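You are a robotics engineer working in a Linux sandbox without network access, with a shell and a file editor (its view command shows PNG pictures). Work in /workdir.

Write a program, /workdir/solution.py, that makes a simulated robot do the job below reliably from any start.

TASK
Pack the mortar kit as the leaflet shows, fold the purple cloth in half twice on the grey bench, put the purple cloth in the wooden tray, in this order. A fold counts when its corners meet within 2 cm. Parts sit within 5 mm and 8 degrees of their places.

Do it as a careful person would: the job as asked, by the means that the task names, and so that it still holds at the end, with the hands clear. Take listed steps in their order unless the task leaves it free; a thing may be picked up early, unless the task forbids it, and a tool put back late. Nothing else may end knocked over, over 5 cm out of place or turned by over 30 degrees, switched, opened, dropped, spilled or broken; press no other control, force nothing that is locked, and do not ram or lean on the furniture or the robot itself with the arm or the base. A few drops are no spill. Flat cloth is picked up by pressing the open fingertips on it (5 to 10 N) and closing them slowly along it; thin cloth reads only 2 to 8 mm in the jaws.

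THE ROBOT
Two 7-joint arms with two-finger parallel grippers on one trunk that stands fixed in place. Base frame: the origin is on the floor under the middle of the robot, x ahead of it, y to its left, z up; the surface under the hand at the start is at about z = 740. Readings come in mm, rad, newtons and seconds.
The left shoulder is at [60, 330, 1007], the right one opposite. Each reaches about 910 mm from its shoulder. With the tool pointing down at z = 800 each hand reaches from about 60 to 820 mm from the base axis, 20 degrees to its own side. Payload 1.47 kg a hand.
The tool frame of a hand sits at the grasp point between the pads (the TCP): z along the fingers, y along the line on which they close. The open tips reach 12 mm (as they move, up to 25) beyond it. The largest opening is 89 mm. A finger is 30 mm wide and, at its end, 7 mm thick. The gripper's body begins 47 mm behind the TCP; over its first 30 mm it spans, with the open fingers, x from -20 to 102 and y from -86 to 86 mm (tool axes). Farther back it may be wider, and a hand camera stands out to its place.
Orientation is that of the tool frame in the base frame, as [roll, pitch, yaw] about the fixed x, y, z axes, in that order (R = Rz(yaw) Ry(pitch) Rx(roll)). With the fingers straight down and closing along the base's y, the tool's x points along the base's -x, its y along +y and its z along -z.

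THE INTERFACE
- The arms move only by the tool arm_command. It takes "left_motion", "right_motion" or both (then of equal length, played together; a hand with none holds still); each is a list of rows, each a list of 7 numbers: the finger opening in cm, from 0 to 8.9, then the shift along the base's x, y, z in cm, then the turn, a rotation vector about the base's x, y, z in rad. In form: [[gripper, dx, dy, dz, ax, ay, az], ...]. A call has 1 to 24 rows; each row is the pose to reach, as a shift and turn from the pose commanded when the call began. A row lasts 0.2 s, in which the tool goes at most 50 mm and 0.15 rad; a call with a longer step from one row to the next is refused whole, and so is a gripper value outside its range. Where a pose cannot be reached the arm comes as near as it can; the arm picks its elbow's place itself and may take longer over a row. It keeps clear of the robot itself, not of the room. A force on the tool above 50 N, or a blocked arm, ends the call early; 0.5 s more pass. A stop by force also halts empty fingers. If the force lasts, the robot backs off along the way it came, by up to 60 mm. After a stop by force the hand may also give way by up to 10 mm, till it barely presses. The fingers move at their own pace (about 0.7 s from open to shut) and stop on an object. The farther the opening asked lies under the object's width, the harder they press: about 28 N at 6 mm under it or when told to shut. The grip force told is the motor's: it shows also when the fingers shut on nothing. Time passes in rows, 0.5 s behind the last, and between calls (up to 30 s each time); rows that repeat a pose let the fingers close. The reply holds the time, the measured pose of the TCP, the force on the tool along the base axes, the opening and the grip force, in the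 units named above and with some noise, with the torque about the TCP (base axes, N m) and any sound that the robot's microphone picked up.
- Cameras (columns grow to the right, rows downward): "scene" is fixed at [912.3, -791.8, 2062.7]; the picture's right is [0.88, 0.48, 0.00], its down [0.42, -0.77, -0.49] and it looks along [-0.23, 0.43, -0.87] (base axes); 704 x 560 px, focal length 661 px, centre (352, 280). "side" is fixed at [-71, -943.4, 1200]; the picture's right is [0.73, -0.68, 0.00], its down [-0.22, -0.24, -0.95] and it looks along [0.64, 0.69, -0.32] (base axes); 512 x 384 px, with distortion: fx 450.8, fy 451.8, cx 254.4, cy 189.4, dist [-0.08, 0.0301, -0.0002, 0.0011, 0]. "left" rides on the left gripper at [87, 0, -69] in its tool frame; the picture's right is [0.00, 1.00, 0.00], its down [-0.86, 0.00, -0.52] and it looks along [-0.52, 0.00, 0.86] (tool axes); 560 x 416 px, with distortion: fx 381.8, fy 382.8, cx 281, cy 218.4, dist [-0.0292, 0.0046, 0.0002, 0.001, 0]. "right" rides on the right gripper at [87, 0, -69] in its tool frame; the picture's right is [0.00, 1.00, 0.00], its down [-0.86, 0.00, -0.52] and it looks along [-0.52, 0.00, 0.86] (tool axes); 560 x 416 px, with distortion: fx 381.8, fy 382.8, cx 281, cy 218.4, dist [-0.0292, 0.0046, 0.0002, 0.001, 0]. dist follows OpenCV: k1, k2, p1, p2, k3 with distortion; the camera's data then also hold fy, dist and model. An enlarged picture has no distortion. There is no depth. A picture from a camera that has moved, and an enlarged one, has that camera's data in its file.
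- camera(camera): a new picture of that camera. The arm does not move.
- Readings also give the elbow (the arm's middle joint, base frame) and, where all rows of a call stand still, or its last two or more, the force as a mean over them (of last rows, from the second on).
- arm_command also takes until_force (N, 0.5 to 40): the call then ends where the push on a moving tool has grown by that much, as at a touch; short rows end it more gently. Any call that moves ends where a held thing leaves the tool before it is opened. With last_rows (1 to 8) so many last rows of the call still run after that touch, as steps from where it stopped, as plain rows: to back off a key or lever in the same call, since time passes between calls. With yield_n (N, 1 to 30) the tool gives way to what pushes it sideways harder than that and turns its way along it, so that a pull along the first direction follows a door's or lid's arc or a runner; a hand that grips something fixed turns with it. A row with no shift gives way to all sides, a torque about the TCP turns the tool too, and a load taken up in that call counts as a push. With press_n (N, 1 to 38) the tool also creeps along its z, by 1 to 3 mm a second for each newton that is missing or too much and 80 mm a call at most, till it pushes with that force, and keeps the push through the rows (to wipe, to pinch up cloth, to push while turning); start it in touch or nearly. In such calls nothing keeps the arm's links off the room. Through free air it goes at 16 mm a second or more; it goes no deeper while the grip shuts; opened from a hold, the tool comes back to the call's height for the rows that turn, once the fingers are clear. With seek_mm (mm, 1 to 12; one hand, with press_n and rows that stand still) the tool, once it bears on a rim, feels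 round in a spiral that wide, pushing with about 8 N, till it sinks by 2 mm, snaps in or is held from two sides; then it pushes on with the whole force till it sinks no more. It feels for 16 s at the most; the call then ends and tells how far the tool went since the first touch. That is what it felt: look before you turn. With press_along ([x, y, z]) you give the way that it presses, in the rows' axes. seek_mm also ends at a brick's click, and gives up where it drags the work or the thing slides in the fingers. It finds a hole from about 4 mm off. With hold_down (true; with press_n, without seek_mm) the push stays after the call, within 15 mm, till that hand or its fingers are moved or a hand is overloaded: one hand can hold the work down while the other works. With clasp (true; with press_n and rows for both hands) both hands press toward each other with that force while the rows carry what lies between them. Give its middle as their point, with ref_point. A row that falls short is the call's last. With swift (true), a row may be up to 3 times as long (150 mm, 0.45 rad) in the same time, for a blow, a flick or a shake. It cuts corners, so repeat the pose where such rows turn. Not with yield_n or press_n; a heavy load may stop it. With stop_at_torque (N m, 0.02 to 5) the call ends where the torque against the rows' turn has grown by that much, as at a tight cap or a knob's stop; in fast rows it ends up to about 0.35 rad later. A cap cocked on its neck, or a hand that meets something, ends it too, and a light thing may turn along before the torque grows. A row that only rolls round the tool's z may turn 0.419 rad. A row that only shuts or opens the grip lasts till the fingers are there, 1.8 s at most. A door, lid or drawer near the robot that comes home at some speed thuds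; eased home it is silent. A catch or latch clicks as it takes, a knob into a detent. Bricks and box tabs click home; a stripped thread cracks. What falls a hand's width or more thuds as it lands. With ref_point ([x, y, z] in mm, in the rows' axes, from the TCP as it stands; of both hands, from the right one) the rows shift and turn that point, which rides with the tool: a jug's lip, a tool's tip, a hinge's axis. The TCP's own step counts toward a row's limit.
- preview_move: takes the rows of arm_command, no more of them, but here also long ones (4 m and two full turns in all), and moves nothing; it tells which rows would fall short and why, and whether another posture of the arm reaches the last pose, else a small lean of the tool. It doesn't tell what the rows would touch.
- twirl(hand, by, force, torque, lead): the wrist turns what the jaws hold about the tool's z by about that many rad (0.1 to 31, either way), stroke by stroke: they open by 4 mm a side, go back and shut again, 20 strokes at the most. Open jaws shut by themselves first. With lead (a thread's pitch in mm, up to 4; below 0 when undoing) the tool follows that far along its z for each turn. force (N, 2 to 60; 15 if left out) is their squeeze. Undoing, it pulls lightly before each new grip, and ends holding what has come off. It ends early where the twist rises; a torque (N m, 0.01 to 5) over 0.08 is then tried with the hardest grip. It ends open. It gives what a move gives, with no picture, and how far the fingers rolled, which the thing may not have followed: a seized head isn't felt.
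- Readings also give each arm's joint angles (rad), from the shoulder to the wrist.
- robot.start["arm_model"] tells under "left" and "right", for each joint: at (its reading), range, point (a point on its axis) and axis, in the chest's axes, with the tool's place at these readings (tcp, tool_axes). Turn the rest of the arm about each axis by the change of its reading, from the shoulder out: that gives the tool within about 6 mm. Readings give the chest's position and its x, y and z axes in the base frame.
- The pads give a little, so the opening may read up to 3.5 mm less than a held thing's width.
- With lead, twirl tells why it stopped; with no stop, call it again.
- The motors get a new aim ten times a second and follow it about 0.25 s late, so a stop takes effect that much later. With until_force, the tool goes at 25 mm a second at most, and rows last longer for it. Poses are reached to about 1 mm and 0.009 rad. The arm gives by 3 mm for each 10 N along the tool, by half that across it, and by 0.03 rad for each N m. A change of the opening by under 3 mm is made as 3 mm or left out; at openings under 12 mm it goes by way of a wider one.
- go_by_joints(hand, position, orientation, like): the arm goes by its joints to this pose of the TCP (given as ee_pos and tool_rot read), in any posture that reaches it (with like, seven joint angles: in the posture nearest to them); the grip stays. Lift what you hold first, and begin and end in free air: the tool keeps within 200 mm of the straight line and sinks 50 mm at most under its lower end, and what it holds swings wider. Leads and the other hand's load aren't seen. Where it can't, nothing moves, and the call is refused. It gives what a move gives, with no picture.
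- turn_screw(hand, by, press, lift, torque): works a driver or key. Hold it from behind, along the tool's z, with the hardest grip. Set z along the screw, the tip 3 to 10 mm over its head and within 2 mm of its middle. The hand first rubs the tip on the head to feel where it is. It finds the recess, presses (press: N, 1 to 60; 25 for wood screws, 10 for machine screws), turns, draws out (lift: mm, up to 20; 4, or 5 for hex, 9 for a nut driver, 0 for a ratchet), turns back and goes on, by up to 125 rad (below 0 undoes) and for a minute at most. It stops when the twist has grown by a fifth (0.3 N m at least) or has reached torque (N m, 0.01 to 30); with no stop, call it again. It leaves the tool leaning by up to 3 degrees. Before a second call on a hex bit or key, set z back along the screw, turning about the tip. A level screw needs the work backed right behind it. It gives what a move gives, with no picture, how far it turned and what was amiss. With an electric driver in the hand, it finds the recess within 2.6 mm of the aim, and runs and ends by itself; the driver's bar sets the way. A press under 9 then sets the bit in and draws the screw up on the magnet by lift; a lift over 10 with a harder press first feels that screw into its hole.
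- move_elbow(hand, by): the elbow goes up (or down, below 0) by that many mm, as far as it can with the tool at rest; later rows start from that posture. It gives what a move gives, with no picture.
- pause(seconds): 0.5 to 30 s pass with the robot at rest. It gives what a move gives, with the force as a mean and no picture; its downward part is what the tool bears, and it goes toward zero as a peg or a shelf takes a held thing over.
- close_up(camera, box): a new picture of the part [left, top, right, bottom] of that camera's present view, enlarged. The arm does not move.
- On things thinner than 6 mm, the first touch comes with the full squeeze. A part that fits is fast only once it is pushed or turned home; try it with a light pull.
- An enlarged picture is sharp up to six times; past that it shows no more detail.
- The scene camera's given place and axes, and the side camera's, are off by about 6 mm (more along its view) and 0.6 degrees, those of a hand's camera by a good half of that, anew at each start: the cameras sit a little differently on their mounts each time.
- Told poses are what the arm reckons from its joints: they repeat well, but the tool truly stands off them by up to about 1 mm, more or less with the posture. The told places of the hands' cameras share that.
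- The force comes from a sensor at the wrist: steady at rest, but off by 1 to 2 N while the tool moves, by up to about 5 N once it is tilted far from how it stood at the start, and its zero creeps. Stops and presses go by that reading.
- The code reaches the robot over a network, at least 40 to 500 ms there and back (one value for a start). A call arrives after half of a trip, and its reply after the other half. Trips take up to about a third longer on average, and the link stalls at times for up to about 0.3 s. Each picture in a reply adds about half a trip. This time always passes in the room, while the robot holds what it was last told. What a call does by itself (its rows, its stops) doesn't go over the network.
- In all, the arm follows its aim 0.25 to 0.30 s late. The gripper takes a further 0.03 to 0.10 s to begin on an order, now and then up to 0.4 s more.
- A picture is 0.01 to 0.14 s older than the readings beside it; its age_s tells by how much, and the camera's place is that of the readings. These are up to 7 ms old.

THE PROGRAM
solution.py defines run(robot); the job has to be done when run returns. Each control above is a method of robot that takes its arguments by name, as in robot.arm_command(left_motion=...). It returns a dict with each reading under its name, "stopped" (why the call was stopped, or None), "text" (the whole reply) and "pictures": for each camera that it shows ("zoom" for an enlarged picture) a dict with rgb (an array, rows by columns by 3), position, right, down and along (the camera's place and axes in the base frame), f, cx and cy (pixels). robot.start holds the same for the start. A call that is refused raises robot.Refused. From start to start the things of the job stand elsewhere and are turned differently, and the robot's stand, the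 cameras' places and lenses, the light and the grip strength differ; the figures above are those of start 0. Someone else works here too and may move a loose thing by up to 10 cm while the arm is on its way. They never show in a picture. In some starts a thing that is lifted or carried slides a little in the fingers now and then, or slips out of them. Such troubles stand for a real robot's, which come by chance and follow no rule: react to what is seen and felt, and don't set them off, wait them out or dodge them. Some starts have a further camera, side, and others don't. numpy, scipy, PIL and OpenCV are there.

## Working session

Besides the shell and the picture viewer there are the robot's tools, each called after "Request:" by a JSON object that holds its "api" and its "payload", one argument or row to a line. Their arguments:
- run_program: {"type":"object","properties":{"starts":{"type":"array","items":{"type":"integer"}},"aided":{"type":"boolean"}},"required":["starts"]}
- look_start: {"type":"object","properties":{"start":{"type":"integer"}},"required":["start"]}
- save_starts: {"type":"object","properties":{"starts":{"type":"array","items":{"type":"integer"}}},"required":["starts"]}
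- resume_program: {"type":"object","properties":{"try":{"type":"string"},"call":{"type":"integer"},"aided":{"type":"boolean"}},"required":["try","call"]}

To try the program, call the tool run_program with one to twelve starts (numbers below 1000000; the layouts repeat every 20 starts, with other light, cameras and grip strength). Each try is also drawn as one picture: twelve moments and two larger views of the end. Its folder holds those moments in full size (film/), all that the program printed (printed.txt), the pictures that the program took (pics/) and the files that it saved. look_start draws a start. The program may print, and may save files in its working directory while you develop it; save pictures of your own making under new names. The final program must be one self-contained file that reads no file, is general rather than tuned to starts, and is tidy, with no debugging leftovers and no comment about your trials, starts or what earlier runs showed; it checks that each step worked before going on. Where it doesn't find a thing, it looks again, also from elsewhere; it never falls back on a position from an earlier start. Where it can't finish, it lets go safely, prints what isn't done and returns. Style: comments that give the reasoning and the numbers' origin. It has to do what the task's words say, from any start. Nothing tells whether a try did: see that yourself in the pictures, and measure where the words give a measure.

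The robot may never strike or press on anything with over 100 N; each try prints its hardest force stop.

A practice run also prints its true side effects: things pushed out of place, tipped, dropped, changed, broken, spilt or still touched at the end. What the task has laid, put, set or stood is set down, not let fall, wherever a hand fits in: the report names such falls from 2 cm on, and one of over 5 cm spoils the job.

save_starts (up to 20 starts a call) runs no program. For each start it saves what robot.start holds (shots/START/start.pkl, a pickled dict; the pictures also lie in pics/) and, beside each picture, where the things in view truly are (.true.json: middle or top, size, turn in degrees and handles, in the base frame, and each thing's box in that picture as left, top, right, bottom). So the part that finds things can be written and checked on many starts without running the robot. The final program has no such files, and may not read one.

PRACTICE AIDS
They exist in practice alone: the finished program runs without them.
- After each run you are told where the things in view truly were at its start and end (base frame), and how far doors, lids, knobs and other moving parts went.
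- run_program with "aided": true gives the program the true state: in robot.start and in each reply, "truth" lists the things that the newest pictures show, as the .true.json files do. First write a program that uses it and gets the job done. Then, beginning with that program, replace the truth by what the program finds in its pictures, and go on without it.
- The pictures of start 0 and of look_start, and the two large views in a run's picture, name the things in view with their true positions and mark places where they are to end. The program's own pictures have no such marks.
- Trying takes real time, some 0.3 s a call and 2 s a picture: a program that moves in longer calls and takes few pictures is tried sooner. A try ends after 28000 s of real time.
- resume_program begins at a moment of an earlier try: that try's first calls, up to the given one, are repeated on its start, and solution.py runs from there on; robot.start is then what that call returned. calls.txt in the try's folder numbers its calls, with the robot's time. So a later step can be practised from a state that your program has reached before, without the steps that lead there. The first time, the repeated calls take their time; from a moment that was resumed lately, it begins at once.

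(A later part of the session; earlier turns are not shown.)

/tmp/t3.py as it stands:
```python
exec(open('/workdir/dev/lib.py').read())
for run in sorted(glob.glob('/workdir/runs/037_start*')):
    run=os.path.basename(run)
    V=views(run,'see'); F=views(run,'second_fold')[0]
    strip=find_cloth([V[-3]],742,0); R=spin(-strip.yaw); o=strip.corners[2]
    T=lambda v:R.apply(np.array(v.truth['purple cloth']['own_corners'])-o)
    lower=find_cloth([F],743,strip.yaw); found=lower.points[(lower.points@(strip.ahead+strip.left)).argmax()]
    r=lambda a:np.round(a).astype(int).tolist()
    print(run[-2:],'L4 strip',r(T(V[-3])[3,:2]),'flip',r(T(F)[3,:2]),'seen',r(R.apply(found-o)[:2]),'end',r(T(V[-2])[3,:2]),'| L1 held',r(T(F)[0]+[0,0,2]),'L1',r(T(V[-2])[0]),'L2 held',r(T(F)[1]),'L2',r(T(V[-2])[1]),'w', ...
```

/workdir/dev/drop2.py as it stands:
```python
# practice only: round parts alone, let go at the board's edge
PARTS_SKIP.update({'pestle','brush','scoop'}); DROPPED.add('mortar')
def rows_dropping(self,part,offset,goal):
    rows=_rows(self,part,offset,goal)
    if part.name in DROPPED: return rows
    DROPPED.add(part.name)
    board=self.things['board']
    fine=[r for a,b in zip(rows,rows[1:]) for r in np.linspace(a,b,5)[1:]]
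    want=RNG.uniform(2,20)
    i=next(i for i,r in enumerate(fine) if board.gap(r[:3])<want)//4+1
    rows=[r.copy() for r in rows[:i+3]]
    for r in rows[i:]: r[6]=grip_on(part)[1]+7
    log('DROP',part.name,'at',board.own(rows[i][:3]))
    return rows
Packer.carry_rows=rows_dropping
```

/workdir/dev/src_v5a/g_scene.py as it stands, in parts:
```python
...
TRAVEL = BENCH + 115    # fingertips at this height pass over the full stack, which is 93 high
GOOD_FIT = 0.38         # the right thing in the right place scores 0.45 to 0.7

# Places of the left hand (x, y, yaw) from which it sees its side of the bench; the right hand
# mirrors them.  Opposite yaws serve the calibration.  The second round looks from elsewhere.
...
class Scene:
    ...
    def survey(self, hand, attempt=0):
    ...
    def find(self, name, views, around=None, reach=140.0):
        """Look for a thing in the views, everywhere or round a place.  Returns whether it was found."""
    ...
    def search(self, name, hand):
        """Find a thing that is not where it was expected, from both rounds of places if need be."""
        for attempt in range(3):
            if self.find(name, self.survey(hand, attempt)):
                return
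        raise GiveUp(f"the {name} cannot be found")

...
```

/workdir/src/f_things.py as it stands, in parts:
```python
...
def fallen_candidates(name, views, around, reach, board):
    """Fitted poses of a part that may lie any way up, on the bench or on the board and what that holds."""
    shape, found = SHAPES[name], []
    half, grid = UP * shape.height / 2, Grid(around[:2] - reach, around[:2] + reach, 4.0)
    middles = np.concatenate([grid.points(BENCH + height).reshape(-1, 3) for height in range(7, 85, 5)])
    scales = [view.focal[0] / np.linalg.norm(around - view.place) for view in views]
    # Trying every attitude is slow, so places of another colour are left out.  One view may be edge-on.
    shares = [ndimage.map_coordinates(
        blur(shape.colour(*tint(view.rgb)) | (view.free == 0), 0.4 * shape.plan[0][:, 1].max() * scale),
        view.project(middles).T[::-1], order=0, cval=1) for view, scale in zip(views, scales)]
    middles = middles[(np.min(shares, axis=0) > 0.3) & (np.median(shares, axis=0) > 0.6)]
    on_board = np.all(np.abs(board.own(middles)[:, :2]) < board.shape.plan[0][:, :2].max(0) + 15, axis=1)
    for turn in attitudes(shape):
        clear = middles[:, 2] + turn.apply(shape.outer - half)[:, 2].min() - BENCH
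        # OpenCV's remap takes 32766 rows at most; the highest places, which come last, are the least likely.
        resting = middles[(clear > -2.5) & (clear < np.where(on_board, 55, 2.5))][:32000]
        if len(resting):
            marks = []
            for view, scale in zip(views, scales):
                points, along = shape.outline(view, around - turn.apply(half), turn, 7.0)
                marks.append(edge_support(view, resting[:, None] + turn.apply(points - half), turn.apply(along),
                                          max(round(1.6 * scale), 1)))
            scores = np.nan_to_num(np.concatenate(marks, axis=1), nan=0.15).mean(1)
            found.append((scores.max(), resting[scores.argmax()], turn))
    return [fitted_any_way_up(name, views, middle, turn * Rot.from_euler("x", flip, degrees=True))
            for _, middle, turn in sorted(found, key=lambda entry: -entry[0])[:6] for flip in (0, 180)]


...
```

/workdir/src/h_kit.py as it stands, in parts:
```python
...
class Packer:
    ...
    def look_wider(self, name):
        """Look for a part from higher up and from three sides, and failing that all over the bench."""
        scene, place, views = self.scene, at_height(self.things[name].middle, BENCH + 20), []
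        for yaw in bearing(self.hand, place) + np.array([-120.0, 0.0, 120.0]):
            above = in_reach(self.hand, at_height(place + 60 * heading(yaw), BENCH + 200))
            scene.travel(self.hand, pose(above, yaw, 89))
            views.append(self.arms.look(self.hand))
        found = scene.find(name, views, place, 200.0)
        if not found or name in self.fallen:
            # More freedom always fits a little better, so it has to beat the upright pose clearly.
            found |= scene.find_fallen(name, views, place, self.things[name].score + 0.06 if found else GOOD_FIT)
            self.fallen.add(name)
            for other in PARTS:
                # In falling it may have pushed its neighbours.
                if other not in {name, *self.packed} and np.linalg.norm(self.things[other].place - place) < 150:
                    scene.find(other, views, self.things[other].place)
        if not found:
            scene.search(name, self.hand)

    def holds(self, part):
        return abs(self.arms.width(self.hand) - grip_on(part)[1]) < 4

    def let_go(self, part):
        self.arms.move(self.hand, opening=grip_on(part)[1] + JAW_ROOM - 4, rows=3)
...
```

View /workdir/my/m.png

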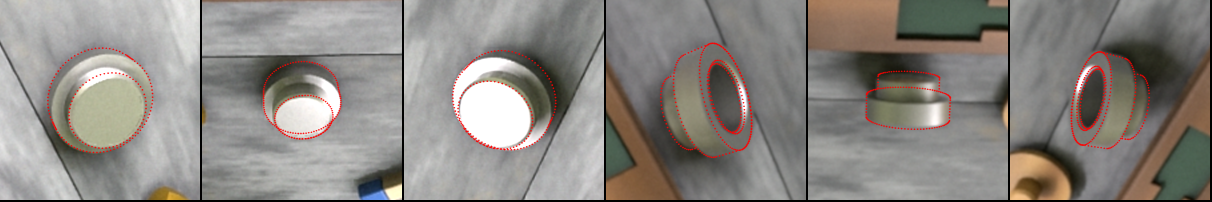

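```bash
cd /workdir && python - <<'E'
p='src/h_kit.py'; s=open(p).read()
s=s.replace("self.things[name].score + 0.06 if found else GOOD_FIT)","self.things[name].score + 0.06 if found else POOR_FIT)")
s=s.replace('''        if not found:
            scene.search(name, self.hand)

''','''        if not found:
            scene.search(name, self.hand)
        elif self.things[name].score < GOOD_FIT:
            # A poor fit stands only if there is no good one anywhere.
            scene.find(name, scene.survey(self.hand))

''')
open(p,'w').write(s)
p='src/g_scene.py'; s=open(p).read()
s=s.replace('''GOOD_FIT = 0.38         # the right thing in the right place scores 0.45 to 0.7
''','''GOOD_FIT = 0.38         # the right thing in the right place scores 0.45 to 0.7
POOR_FIT = 0.3          # but the tipped sieve, grey on grey, only about 0.35
''')
open(p,'w').write(s)
p='src/f_things.py'; s=open(p).read()
s=s.replace("key=lambda entry: -entry[0])[:6] for flip","key=lambda entry: -entry[0])[:8] for flip")
open(p,'w').write(s)
E
sed -i 's/^sheet(.*/sheet([i for r in R for i in r[1]][:72],12,W=110)/' my/t3.py; nproc; (time timeout 570 python my/t3.py '089_*' '\d+ sieve') 2>&1 | tail -30
```

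```text
2

real	9m30.017s
user	0m0.847s
sys	0m0.120s
```

```bash
cd /workdir && pkill -f my/t3.py; cat src/*.py dev/hooks.py dev/drop.py dev/drop2.py > solution.py && python -c "import ast;ast.parse(open('solution.py').read())" && ls runs | grep '^089' && for d in runs/089_*/; do grep -H RESULT $d/log.txt; done
```

```text
089_start201
089_start202
089_start203
089_start204
089_start207
089_start209
089_start212
089_start214
runs/089_start201//log.txt:RESULT ['mortar ok', 'the sieve cannot be found', 'cover ok', 'pestle ok', 'brush ok', 'scoop ok']
runs/089_start202//log.txt:RESULT ['mortar ok', 'sieve ok', 'cover ok', 'pestle ok', 'brush ok', 'scoop ok']
runs/089_start203//log.txt:RESULT ['mortar ok', 'the sieve cannot be found', 'cover ok', 'pestle ok', 'brush ok', 'scoop ok']
runs/089_start204//log.txt:RESULT ['mortar ok', 'sieve ok', 'cover ok', 'pestle ok', 'brush ok', 'scoop ok']
runs/089_start207//log.txt:RESULT ['mortar ok', 'sieve ok', 'cover ok', 'pestle ok', 'brush ok', 'scoop ok']
runs/089_start209//log.txt:RESULT ['mortar ok', 'sieve ok', 'cover ok', 'pestle ok', 'brush ok', 'scoop ok']
runs/089_start212//log.txt:RESULT ['mortar ok', 'sieve ok', 'cover ok', 'pestle ok', 'brush ok', 'scoop ok']
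runs/089_start214//log.txt:RESULT ['mortar ok', 'sieve ok', 'the cover will not go into its place', 'pestle ok', 'brush ok', 'scoop ok']
```

Request:
{"api": "run_program", "payload": {
  "starts": [201,202,203,204,207,209],
  "aided": true
}}

```text
start 201: the program ran to its end; ended at 715 s after 198 calls; force stops 0; side effects: none; picture: runs/090_start201/film.png
truly, at the start (base frame, mm): brass mortar middle [526.0, 527.0, 762.0], turned -14.0 degrees; cup sieve middle [450.0, 276.0, 754.0], turned 8.0 degrees; knobbed cover middle [378.0, 105.0, 754.0], turned 73.0 degrees; brass pestle middle [371.0, 435.0, 751.0], turned -60.0 degrees; small brush middle [315.0, 214.0, 747.0], turned 116.0 degrees; powder scoop middle [346.0, -63.0, 748.0], turned -166.0 degrees; purple cloth middle [565.0, -69.0, 741.0], its own corners [[406.0, -246.0, 741.0], [689.0, -263.0, 741.0], [717.0, 99.0, 741.0], [434.0, 117.0, 741.0]], 100% lying open; grey bench top [620.0, -50.0, 740.0], turned -90.0 degrees; wipe tray top [612.0, -450.0, 745.0], turned -116.0 degrees; kit board middle [587.0, 278.0, 754.0], turned -90.0 degrees
truly, at the end (base frame, mm): brass mortar middle [637.0, 344.0, 774.0], turned -14.0 degrees; cup sieve middle [636.0, 344.0, 797.0], turned 99.0 degrees; knobbed cover middle [637.0, 344.0, 818.0], turned -136.0 degrees; brass pestle middle [371.0, 435.0, 751.0], turned -60.0 degrees; small brush middle [315.0, 214.0, 747.0], turned 116.0 degrees; powder scoop middle [346.0, -63.0, 748.0], turned -166.0 degrees; purple cloth middle [565.0, -69.0, 741.0], its own corners [[406.0, -246.0, 741.0], [689.0, -263.0, 741.0], [717.0, 99.0, 741.0], [434.0, 116.0, 741.0]], 100% lying open; grey bench top [620.0, -50.0, 740.0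], turned -90.0 degrees; wipe tray top [612.0, -450.0, 745.0], turned -116.0 degrees; kit board middle [587.0, 278.0, 754.0], turned -90.0 degrees; kit leaflet middle [843.0, 308.0, 873.0], turned -93.0 degrees; wooden tray middle [612.0, -450.0, 755.0], turned -116.0 degrees

start 202: the program ran to its end; ended at 513 s after 157 calls; force stops 0; side effects: none; picture: runs/090_start202/film.png
truly, at the start (base frame, mm): brass mortar middle [296.0, 172.0, 762.0], turned 19.0 degrees; cup sieve middle [429.0, 230.0, 754.0], turned 85.0 degrees; knobbed cover middle [347.0, -221.0, 754.0], turned 115.0 degrees; brass pestle middle [515.0, 376.0, 751.0], turned -141.0 degrees; small brush middle [414.0, 101.0, 747.0], turned 119.0 degrees; powder scoop middle [347.0, -5.0, 748.0], turned -15.0 degrees; purple cloth middle [588.0, -151.0, 741.0], its own corners [[432.0, -329.0, 741.0], [714.0, -343.0, 741.0], [738.0, 19.0, 741.0], [455.0, 33.0, 741.0]], 100% lying open; grey bench top [620.0, -150.0, 740.0], turned -90.0 degrees; wipe tray top [534.0, -526.0, 745.0], turned -110.0 degrees; kit board middle [587.0, 178.0, 754.0], turned -90.0 degrees; wooden tray middle [534.0, -526.0, 755.0], turned -110.0 degrees; kit leaflet middle [827.0, 256.0, 873.0], turned -101.0 degrees
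truly, at the end (base frame, mm): brass mortar middle [637.0, 243.0, 774.0], turned 19.0 degrees; cup sieve middle [637.0, 245.0, 797.0], turned -166.0 degrees; knobbed cover middle [637.0, 244.0, 818.0], turned -30.0 degrees; brass pestle middle [515.0, 376.0, 751.0], turned -141.0 degrees; small brush middle [414.0, 101.0, 747.0], turned 119.0 degrees; powder scoop middle [347.0, -5.0, 748.0], turned -15.0 degrees; purple cloth middle [588.0, -151.0, 741.0], its own corners [[432.0, -329.0, 741.0], [714.0, -343.0, 741.0], [738.0, 19.0, 741.0], [455.0, 33.0, 741.0]], 100% lying open; grey bench top [620.0, -150.0, 740.0], turned -90.0 degrees; wipe tray top [534.0, -526.0, 745.0], turned -110.0 degrees; kit board middle [587.0, 178.0, 754.0], turned -90.0 degrees; kit leaflet middle [827.0, 256.0, 873.0], turned -101.0 degrees; wooden tray middle [534.0, -526.0, 755.0], turned -110.0 degrees

start 203: the program ran to its end; ended at 425 s after 145 calls; force stops 0; side effects: none; picture: runs/090_start203/film.png
truly, at the start (base frame, mm): brass mortar middle [375.0, 322.0, 762.0], turned 92.0 degrees; cup sieve middle [344.0, 179.0, 754.0], turned 82.0 degrees; knobbed cover middle [440.0, 198.0, 754.0], turned 95.0 degrees; brass pestle middle [414.0, 492.0, 751.0], turned 23.0 degrees; small brush middle [299.0, 288.0, 747.0], turned -96.0 degrees; powder scoop middle [352.0, -54.0, 748.0], turned 166.0 degrees; purple cloth middle [565.0, -69.0, 741.0], its own corners [[406.0, -246.0, 741.0], [689.0, -263.0, 741.0], [717.0, 99.0, 741.0], [434.0, 117.0, 741.0]], 100% lying open; grey bench top [620.0, -50.0, 740.0], turned -90.0 degrees; wipe tray top [592.0, -436.0, 745.0], turned -105.0 degrees; kit board middle [587.0, 278.0, 754.0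], turned -90.0 degrees; kit leaflet middle [813.0, 338.0, 873.0], turned -90.0 degrees; wooden tray middle [592.0, -436.0, 755.0], turned -105.0 degrees
truly, at the end (base frame, mm): brass mortar middle [637.0, 343.0, 774.0], turned 105.0 degrees; cup sieve middle [638.0, 344.0, 797.0], turned -152.0 degrees; knobbed cover middle [638.0, 345.0, 818.0], turned 11.0 degrees; brass pestle middle [414.0, 492.0, 751.0], turned 23.0 degrees; small brush middle [299.0, 288.0, 747.0], turned -96.0 degrees; powder scoop middle [352.0, -54.0, 748.0], turned 166.0 degrees; purple cloth middle [565.0, -69.0, 741.0], its own corners [[406.0, -246.0, 741.0], [689.0, -263.0, 741.0], [717.0, 99.0, 741.0], [434.0, 117.0, 741.0]], 100% lying open; grey bench top [620.0, -50.0, 740.0], turned -90.0 degrees; wipe tray top [592.0, -436.0, 745.0], turned -105.0 degrees; kit leaflet middle [813.0, 338.0, 873.0], turned -90.0 degrees; kit board middle [587.0, 278.0, 754.0], turned -90.0 degrees; wooden tray middle [592.0, -436.0, 755.0], turned -105.0 degrees

start 204: the program ran to its end; ended at 321 s after 115 calls; force stops 0; side effects: none; picture: runs/090_start204/film.png
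truly, at the start (base frame, mm): brass mortar middle [533.0, 458.0, 762.0], turned 109.0 degrees; cup sieve middle [337.0, 235.0, 754.0], turned -91.0 degrees; knobbed cover middle [378.0, 127.0, 754.0], turned -105.0 degrees; brass pestle middle [368.0, 399.0, 751.0], turned 16.0 degrees; small brush middle [279.0, 122.0, 747.0], turned 77.0 degrees; powder scoop middle [337.0, -7.0, 748.0], turned 92.0 degrees; purple cloth middle [531.0, -132.0, 741.0], its own corners [[360.0, -297.0, 741.0], [640.0, -333.0, 741.0], [694.0, 25.0, 741.0], [413.0, 63.0, 741.0]], 100% lying open; grey bench top [570.0, -100.0, 740.0], turned -90.0 degrees; wipe tray top [475.0, -450.0, 745.0], turned -80.0 degrees; kit board middle [537.0, 228.0, 754.0], turned -90.0 degrees; kit leaflet middle [798.0, 249.0, 873.0], turned -86.0 degrees; wooden tray middle [475.0, -450.0, 755.0], turned -80.0 degrees
truly, at the end (base frame, mm): brass mortar middle [586.0, 294.0, 774.0], turned 108.0 degrees; cup sieve middle [586.0, 294.0, 797.0], turned -171.0 degrees; knobbed cover middle [586.0, 294.0, 818.0], turned -177.0 degrees; brass pestle middle [368.0, 399.0, 751.0], turned 16.0 degrees; small brush middle [279.0, 122.0, 747.0], turned 77.0 degrees; powder scoop middle [337.0, -7.0, 748.0], turned 92.0 degrees; purple cloth middle [531.0, -132.0, 741.0], its own corners [[360.0, -297.0, 741.0], [640.0, -333.0, 741.0], [694.0, 25.0, 741.0], [413.0, 63.0, 741.0]], 100% lying open; grey bench top [570.0, -100.0, 740.0], turned -90.0 degrees; wipe tray top [475.0, -450.0, 745.0], turned -80.0 degrees; kit board middle [537.0, 228.0, 754.0], turned -90.0 degrees; kit leaflet middle [798.0, 249.0, 873.0], turned -86.0 degrees; wooden tray middle [475.0, -450.0, 755.0], turned -80.0 degrees

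start 207: the program ran to its end; ended at 392 s after 136 calls; force stops 0; side effects: none; picture: runs/090_start207/film.png
truly, at the start (base frame, mm): brass mortar middle [309.0, 228.0, 762.0], turned 92.0 degrees; cup sieve middle [442.0, 260.0, 754.0], turned 84.0 degrees; knobbed cover middle [431.0, 102.0, 754.0], turned -87.0 degrees; brass pestle middle [436.0, 386.0, 751.0], turned 132.0 degrees; small brush middle [330.0, 129.0, 747.0], turned 37.0 degrees; powder scoop middle [330.0, -78.0, 748.0], turned 135.0 degrees; purple cloth middle [565.0, -119.0, 741.0], its own corners [[407.0, -295.0, 741.0], [689.0, -313.0, 741.0], [717.0, 50.0, 741.0], [434.0, 67.0, 741.0]], 100% lying open; grey bench top [620.0, -100.0, 740.0], turned -90.0 degrees; wipe tray top [501.0, -491.0, 745.0], turned -64.0 degrees; kit board middle [587.0, 228.0, 754.0], turned -90.0 degrees; wooden tray middle [501.0, -491.0, 755.0], turned -64.0 degrees
truly, at the end (base frame, mm): brass mortar middle [637.0, 294.0, 774.0], turned 92.0 degrees; cup sieve middle [637.0, 293.0, 797.0], turned -152.0 degrees; knobbed cover middle [637.0, 294.0, 818.0], turned -166.0 degrees; brass pestle middle [436.0, 386.0, 751.0], turned 132.0 degrees; small brush middle [330.0, 129.0, 747.0], turned 37.0 degrees; powder scoop middle [330.0, -78.0, 748.0], turned 135.0 degrees; purple cloth middle [565.0, -119.0, 741.0], its own corners [[407.0, -295.0, 741.0], [689.0, -313.0, 741.0], [717.0, 50.0, 741.0], [434.0, 67.0, 741.0]], 100% lying open; grey bench top [620.0, -100.0, 740.0], turned -90.0 degrees; wipe tray top [501.0, -491.0, 745.0], turned -64.0 degrees; kit board middle [587.0, 228.0, 754.0], turned -90.0 degrees; kit leaflet middle [836.0, 179.0, 873.0],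 turned -87.0 degrees; wooden tray middle [501.0, -491.0, 755.0], turned -64.0 degrees

start 209: the program ran to its end; ended at 461 s after 153 calls; force stops 0; side effects: none; picture: runs/090_start209/film.png
truly, at the start (base frame, mm): brass mortar middle [372.0, 303.0, 762.0], turned 136.0 degrees; cup sieve middle [449.0, 218.0, 754.0], turned 92.0 degrees; knobbed cover middle [430.0, 101.0, 754.0], turned 107.0 degrees; brass pestle middle [331.0, 64.0, 751.0], turned -134.0 degrees; small brush middle [325.0, 182.0, 747.0], turned -137.0 degrees; powder scoop middle [343.0, -82.0, 748.0], turned -172.0 degrees; purple cloth middle [566.0, -169.0, 741.0], its own corners [[407.0, -345.0, 741.0], [689.0, -363.0, 741.0], [717.0, 0.0, 741.0], [434.0, 17.0, 741.0]], 100% lying open; grey bench top [620.0, -150.0, 740.0], turned -90.0 degrees; wipe tray top [432.0, -495.0, 745.0], turned -95.0 degrees; kit board middle [587.0, 178.0, 754.0], turned -90.0 degrees
truly, at the end (base frame, mm): brass mortar middle [637.0, 244.0, 774.0], turned 136.0 degrees; cup sieve middle [637.0, 245.0, 797.0], turned -171.0 degrees; knobbed cover middle [637.0, 244.0, 818.0], turned 12.0 degrees; brass pestle middle [331.0, 64.0, 751.0], turned -134.0 degrees; small brush middle [325.0, 182.0, 747.0], turned -137.0 degrees; powder scoop middle [343.0, -82.0, 748.0], turned -172.0 degrees; purple cloth middle [566.0, -169.0, 741.0], its own corners [[407.0, -345.0, 741.0], [689.0, -363.0, 741.0], [717.0, 0.0, 741.0], [434.0, 17.0, 741.0]], 100% lying open; grey bench top [620.0, -150.0, 740.0], turned -90.0 degrees; wipe tray top [432.0, -495.0, 745.0], turned -95.0 degrees; kit board middle [587.0, 178.0, 754.0], turned -90.0 degrees; kit leaflet middle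 [829.0, 237.0, 873.0], turned -88.0 degrees; wooden tray middle [432.0, -495.0, 755.0], turned -95.0 degrees
```

```bash
cd /workdir; for d in runs/090_*/; do echo $d; grep -E 'RESULT|LIES|set_upright|STOP|stop' $d/log.txt | cut -c1-110; done
```

```text
runs/090_start201/
LIES sieve [-36.4, -106.0, 25.0] tilt 64 foot -16.0 shot 20
LIES sieve [-35.4, -106.0, 25.0] tilt 64 foot -16.0 shot 23
LIES sieve [-35.4, -106.0, 25.0] tilt 64 foot -16.0 shot 26
366 set_upright sieve 64
LIES sieve [349.7, -26.6, 15.0] tilt 0 foot 1.0 shot 29
LIES cover [-4.2, -137.0, 16.0] tilt 141 foot -17.0 shot 37
   FAR left 540 y 463 side 269 [2.5, -1.6, -1.8, 2.1, -2.6, 0.9, 1.2] ['set_upright', 'pack', '<lambda>']
549 set_upright cover 140
STOP 550.1 fell short ('left', [562.0, -69.0, 839.0], [562.0, -68.0, 940.0, -39.0], [3.1, -1.4, -1.5, 1.3, -1.
LIES cover [345.4, -28.7, 29.0] tilt 65 foot -5.0 shot 40
627 set_upright cover 65
LIES cover [342.5, -34.7, 15.0] tilt 0 foot 1.0 shot 43
RESULT ['mortar ok', 'sieve ok', 'cover ok', 'pestle ok', 'brush ok', 'scoop ok']
runs/090_start202/
LIES sieve [-51.8, -114.0, 20.0] tilt 19 foot -6.0 shot 20
240 set_upright sieve 19
LIES sieve [311.9, -21.9, 15.0] tilt 0 foot 1.0 shot 23
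LIES cover [196.0, -15.4, 16.0] tilt 139 foot -17.0 shot 31
424 set_upright cover 140
LIES cover [287.0, -48.5, 15.0] tilt 0 foot 1.0 shot 34
RESULT ['mortar ok', 'sieve ok', 'cover ok', 'pestle ok', 'brush ok', 'scoop ok']
runs/090_start203/
LIES sieve [-28.9, -113.8, 23.0] tilt 38 foot -10.0 shot 22
247 set_upright sieve 39
LIES sieve [346.0, -28.3, 15.0] tilt 0 foot 1.0 shot 25
LIES cover [7.8, -118.8, 14.0] tilt 0 foot 0.0 shot 33
RESULT ['mortar ok', 'sieve ok', 'cover ok', 'pestle ok', 'brush ok', 'scoop ok']
runs/090_start204/
LIES sieve [-51.4, -140.1, 14.0] tilt 0 foot 0.0 shot 20
LIES cover [7.0, -129.5, 14.0] tilt 0 foot 0.0 shot 28
RESULT ['mortar ok', 'sieve ok', 'cover ok', 'pestle ok', 'brush ok', 'scoop ok']
runs/090_start207/
LIES sieve [-63.6, -113.5, 23.0] tilt 39 foot -9.0 shot 20
223 set_upright sieve 43
LIES sieve [348.6, -29.4, 15.0] tilt 0 foot 1.0 shot 23
LIES cover [21.4, -130.7, 14.0] tilt 0 foot 0.0 shot 31
RESULT ['mortar ok', 'sieve ok', 'cover ok', 'pestle ok', 'brush ok', 'scoop ok']
runs/090_start209/
LIES sieve [-60.8, -106.4, 25.0] tilt 64 foot -17.0 shot 20
226 set_upright sieve 64
LIES sieve [329.3, -48.1, 15.0] tilt 0 foot 1.0 shot 23
LIES cover [-20.7, -177.6, 16.0] tilt 141 foot -20.0 shot 31
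390 set_upright cover 141
LIES cover [310.1, -62.0, 15.0] tilt 0 foot 1.0 shot 34
RESULT ['mortar ok', 'sieve ok', 'cover ok', 'pestle ok', 'brush ok', 'scoop ok']
```

```bash
cd /workdir && sed -n '/DROP sieve/,$p' runs/090_start201/log.txt | cut -c1-190 | head -50; cat dev/hooks.py | cut -c1-170
```

```text
DROP sieve at [-42.1, -88.6, 55.2]
173 find sieve NOT FOUND
173 find_fallen sieve True least 0.3 d [-0.6, 0.0, -0.2] tilt 65 64 0.41
LIES sieve [-36.4, -106.0, 25.0] tilt 64 foot -16.0 shot 20
173 seated False [-143.5, -30.5, -24.2]
   touch [475.3, 312.9, 760.8] True
220 pick sieve False -167.3 71.6
233 find sieve NOT FOUND
233 find_fallen sieve True least 0.3 d [-0.8, 0.7, 0.4] tilt 64 64 0.41
LIES sieve [-35.4, -106.0, 25.0] tilt 64 foot -16.0 shot 23
233 seated False [-143.8, -30.8, -23.8]
   touch [475.3, 312.8, 761.0] True
280 pick sieve False -167.19 71.6
293 find sieve NOT FOUND
293 find_fallen sieve True least 0.3 d [-0.8, 0.3, -0.2] tilt 64 64 0.42
LIES sieve [-35.4, -106.0, 25.0] tilt 64 foot -16.0 shot 26
293 seated False [-143.7, -31.1, -24.3]
   touch [474.4, 311.6, 759.6] True
343 pick sieve True -167.88 56.8
   touch [560.6, -73.3, 759.8] True
366 set_upright sieve 64
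380 find sieve err [-0.1, -0.3, -1.0] 0 z 741.0 tilt 0 score 0.63
380 find_fallen sieve False least 0.69 d [-0.1, -0.3, -1.0] tilt 0 0 0.63
LIES sieve [349.7, -26.6, 15.0] tilt 0 foot 1.0 shot 29
418 find sieve err [-0.2, 0.6, -1.0] 0 z 741.0 tilt 0 score 0.58
418 seated
   touch [561.8, -71.4, 753.8] False
426 pick sieve True -90.0 55.1
433 in_hand slide [-0.0, 0.0, 0.0] sieve err [-0.0, 1.3, -0.5] 0 z 812.0 tilt 0 score 1.0
433 move_board board err [-0.0, 0.3, 0.0] -0.22 z 740.0 tilt 0 score 0.65
   touch [636.2, 345.4, 796.2] True
451 find sieve err [-0.2, 0.6, 0.5] 0 z 783.0 tilt 0 score 0.65
451 seated True [-1.0, -0.2, 0.5]
457 find cover err [0.1, 0.8, 0.0] 0 z 740.0 tilt 0 score 0.61
457 seated
   touch [378.3, 106.0, 753.7] False
464 pick cover True -90.0 18.0
DROP cover at [-18.7, -90.0, 59.5]
481 find cover NOT FOUND
481 find_fallen cover True least 0.3 d [-0.4, 0.7, -0.4] tilt 140 141 0.55
LIES cover [-4.2, -137.0, 16.0] tilt 141 foot -17.0 shot 37
481 seated False [-178.0, -61.5, -37.3]
   FAR left 521 y 496 side 163 [1.2, -0.7, -1.0, 2.7, -1.1, 0.8, -2.1] ['travel', 'approach', 'pick']
   touch [453.1, 283.5, 748.7] False
529 pick cover True -171.75 55.7
   FAR left 540 y 463 side 269 [2.5, -1.6, -1.8, 2.1, -2.6, 0.9, 1.2] ['set_upright', 'pack', '<lambda>']
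   touch [563.1, -70.9, 763.5] True
549 set_upright cover 140
   ELBOW left [3.1, -1.4, -1.5, 1.3, -1.4, 1.6, 0.6] True
STOP 550.1 fell short ('left', [562.0, -69.0, 839.0], [562.0, -68.0, 940.0, -39.0], [3.1, -1.4, -1.5, 1.3, -1.4, 1.6, 0.6])
# ---- development hooks (never in the final program)
import pickle,time
def log(*a):
    with open('log.txt','a') as f: print(*[np.round(x,1).tolist() if isinstance(x,np.ndarray) else round(x,2) if isinstance(x,float) else x for x in a],file=f)
SHOTS=[0]; TRUTH={}
def look_saved(self,hand,tag=''):
    r=self.robot.camera(camera=hand); p=r['pictures'][hand]; T={t['name']:t for t in r.get('truth',[])}; TRUTH.update(T)
    import inspect; tag=tag or inspect.stack()[1].function
    name=f'v{SHOTS[0]:03d}_{tag}'; SHOTS[0]+=1
    cv2.imwrite(name+'.png',np.asarray(p['rgb'])[:,:,::-1])
    pickle.dump(dict(pic={k:v for k,v in p.items() if k!='rgb'},hand=hand,mount=self.camera[hand].mount,white=self.camera[hand].white,tip=self.tip(hand),rot=self.rotation
    v=View(p,self.camera[hand],self.tip(hand),self.rotation(hand),self.width(hand)); v.name=name; return v
Arms.look=look_saved
_play=Arms.play
def play_logged(self,paths,**o):
    why=_play(self,paths,**o)
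    if why and 'as much as was asked' not in why: log('STOP',self.state['t'],why[:100],*[(h,self.tip(h).round().tolist(),np.round(paths[h][-1][:4]).tolist(),np.round(self
    return why
Arms.play=play_logged
NAMES=dict(mortar='brass mortar',sieve='cup sieve',cover='knobbed cover',pestle='brass pestle',brush='small brush',scoop='powder scoop',board='kit board',tray='wooden tra
def err(t):
    T=TRUTH.get(NAMES[t.name])
    if not T: return t.name,t.place,t.yaw,t.score
    return t.name,'err',t.place-at_height(T['centre'],T['foot_top_z'][0]),float(wrap(t.yaw-T['yaw'],0,t.shape.period if t.name!='tray' else 90)) if t.shape.period else 0,
def traced(cls,name,show=lambda self,r,*a:()):
    f=getattr(cls,name)
    def g(self,*a,**k):
        r=f(self,*a,**k); log(round(self.arms.state['t']),name,*show(self,r,*a)); return r
    setattr(cls,name,g)
traced(Scene,'find',lambda s,r,n,*a:err(s.things[n]) if r else (n,'NOT FOUND'))
traced(Packer,'measure_board',lambda s,r:(*err(s.things['board']),s.arms.camera['left'].mount[:3]))
traced(Packer,'pick',lambda s,r,p:(p.name,r,s.arms.now('left')[3],s.arms.width('left')))
traced(Packer,'in_hand',lambda s,r,p,o,tw,v:('slide',spin(-s.arms.now('left')[3]).apply(r[0]-v.tip)-o,*err(Thing(p.name,r[0],azimuth(r[1].apply([1,0,0]))))) if r else ('N
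traced(Packer,'move_board',lambda s,r,b:err(b))
traced(Packer,'seated',lambda s,r,p:(r,p.place-s.seat(p.name).place) if p.place[2]>741 else ())
_go=Arms.go
def go_logged(self,goals,*a,**k):
    r=_go(self,goals,*a,**k)
    if k.get('until_force'): log('   touch',*[self.tip(h) for h in goals],bool(r))
    return r
Arms.go=go_logged
_tw=Arms.twisted
def tw_logged(self,h):
    r=_tw(self,h); j=self.state[h+'_joint angles']
    if r: log('   ELBOW',h,np.array(j),r)
    return r
Arms.twisted=tw_logged
ELB={'left':[0,0],'right':[0,0]}
_pl3=Arms.play
def play_elbow(self,paths,**o):
    r=_pl3(self,paths,**o)
    import inspect
    for h in paths:
        e=np.array(self.state[h+'_elbow']); y=abs(e[1]); side=abs((e-SHOULDER[h])@heading(bearing(h,self.tip(h))+90))
        if y>max(ELB[h][0]+10,480) or side>max(ELB[h][1]+10,170):
            ELB[h]=[max(y,ELB[h][0]),max(side,ELB[h][1])]
            log('   FAR',h,round(self.state['t']),'y',round(y),'side',round(side),np.array(self.state[h+'_joint angles']),[f.function for f in inspect.stack()[1:8] if f.f
    return r
Arms.play=play_elbow
```

```bash
cd /workdir && cat src/*.py > solution.py && awk 'length>120{print FILENAME": "FNR": "length}' solution.py; python -m pyflakes solution.py 2>&1 | head; python - <<'E'
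import ast,re,collections
s=open('/workdir/solution.py').read(); t=ast.parse(s)
names=collections.Counter(re.findall(r'[A-Za-z_]\w*',s))
for n in ast.walk(t):
    if isinstance(n,(ast.FunctionDef,ast.ClassDef)) and names[n.name]<2: print('unused def',n.name)
    if isinstance(n,ast.Attribute) and isinstance(n.ctx,ast.Store) and names[n.attr]<2: print('unused attr',n.attr)
    if isinstance(n,ast.FunctionDef):
        st={x.id for x in ast.walk(n) if isinstance(x,ast.Name) and isinstance(x.ctx,ast.Store)}|{a.arg for a in n.args.args}
        ld={x.id for x in ast.walk(n) if isinstance(x,ast.Name) and isinstance(x.ctx,ast.Load)}
        u=st-ld-{'_','self'}
        if u: print(n.name,u)
for n in t.body:
    if isinstance(n,ast.Assign):
        for x in n.targets:
            if isinstance(x,ast.Name) and names[x.id]<2: print('unused',x.id)
print(len(s.splitlines()))
E
grep -nE 'print\(|open\(|trial|run [0-9]|start [0-9]' solution.py; cat my/j2.py; sed -n '/^Part = /,/^def overlap/p' solution.py
```

```text
python3.13: No module named pyflakes
1769
577:    def support(trials, edges, width):
578:        poses = [posed(q) for q in trials]
581:        marks = [np.full((len(trials), 1), np.nan)]
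588:    def score(trials, edges, width):
590:        return np.nan_to_num(support(trials, edges, width), nan=0.25).mean(1) - 1e-4 * np.abs(trials).sum(1)
595:    trials = np.stack(np.meshgrid(*axes), -1).reshape(-1, len(ranges))
596:    q = trials[score(trials, outlines(0 * ranges, 4.0), step / 2).argmax()]
1766:        print(f"Stopped: {reason}.")
1768:        print("Not done: " + "; ".join(text for text, _ in steps) + "." if steps else "The job is done.")
import sys,numpy as np,itertools
# line: start | bx by | mortar xy sieve xy cover xy pestle xy brush xy scoop xy | tray x y yaw | 4 corners
OFF=np.array([(49.6,66.6)]*3+[(52.6,-37.5),(-9.3,-8.3),(-62.3,-17.7)])
for l in sys.stdin:
    v=np.array(l.replace('|',' ').split(),float)
    if not len(v): continue
    b=v[1:3]; p=v[3:15].reshape(6,2); t=v[15:18]; c=v[18:].reshape(4,3)
    e=np.linalg.norm(p-b-OFF,axis=1)
    s=max(np.linalg.norm(a-d) for a,d in itertools.combinations(c,2))
    a=np.radians(t[2]); R=np.array([[np.cos(a),np.sin(a)],[-np.sin(a),np.cos(a)]]); o=np.abs((c[:,:2]-t[:2])@R.T).max(0)
    print(int(v[0]),'part err max %.1f'%e.max(),'corner spread %.1f'%s,'corner in tray axes',o.round())
Part = namedtuple("Part", "width grip seat rim")
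# In the leaflet's order.  width: across the jaws.  grip: the fingertips' place on the part (x, z),
# near its balance and just above where its seat's rim will be.  seat: its place on the board.
# rim: the height of the edge that it has to pass on its way in.
PARTS = {
    "mortar": Part(56, (0, 27), (-66.6, 49.6, 12), BOARD_TOP),
    "sieve": Part(56, (0, 16), (-66.6, 49.6, 43), 57),
    "cover": Part(18, (0, 15), (-66.6, 49.6, 64), 71),
    "pestle": Part(15, (0, 6.5), (37.5, 52.6, 19), BOARD_TOP),
    "brush": Part(19, (25, 6), (8.3, -9.3, 23), BOARD_TOP),
    "scoop": Part(30, (-15, 6), (17.7, -62.3, 23), BOARD_TOP),
}
JAW_ROOM = 16.0     # the jaws open this much wider than the part
SQUEEZE = 10.0      # ordering this much less than its width gives the full 28 N
BACK_LEAN = 20.0    # leaning this far with the camera down, the gripper's body stays 29 above the tips
BACK_LEAN_REACH = 95.0      # and the wrist, 272 behind the tips, stands this far off them


def overlap(name):
```

```bash
cd /workdir && python - <<'E'
p='src/h_kit.py'; s=open(p).read()
s=s.replace('''JAW_ROOM = 16.0     # the jaws open this much wider than the part
SQUEEZE = 10.0      # ordering this much less than its width gives the full 28 N
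BACK_LEAN = 20.0    # leaning this far with the camera down, the gripper's body stays 29 above the tips
BACK_LEAN_REACH = 95.0      # and the wrist, 272 behind the tips, stands this far off them
''','''JAW_ROOM = 16.0         # the jaws open this much wider than the part
SQUEEZE = 10.0          # ordering this much less than its width gives the full 28 N
BACK_LEAN = 20.0        # leaning this far with the camera down, the gripper's body stays 29 above the tips
BACK_LEAN_REACH = 95.0  # the wrist, 272 behind the tips, then stands this far to their side
''')
open(p,'w').write(s)
E
sed -i 's/\btrials\b/guesses/g' src/e_shapes.py; cat src/*.py > solution.py; awk 'length>120{print FILENAME": "FNR": "length}' solution.py; python -c "import solution"; cp solution.py dev/solution_v5.py; rm -rf dev/src_v5; cp -r src dev/src_v5; md5sum solution.py
```

```text
a99e926fbfa0b4f56eb4fcbfe55dab43  solution.py
```

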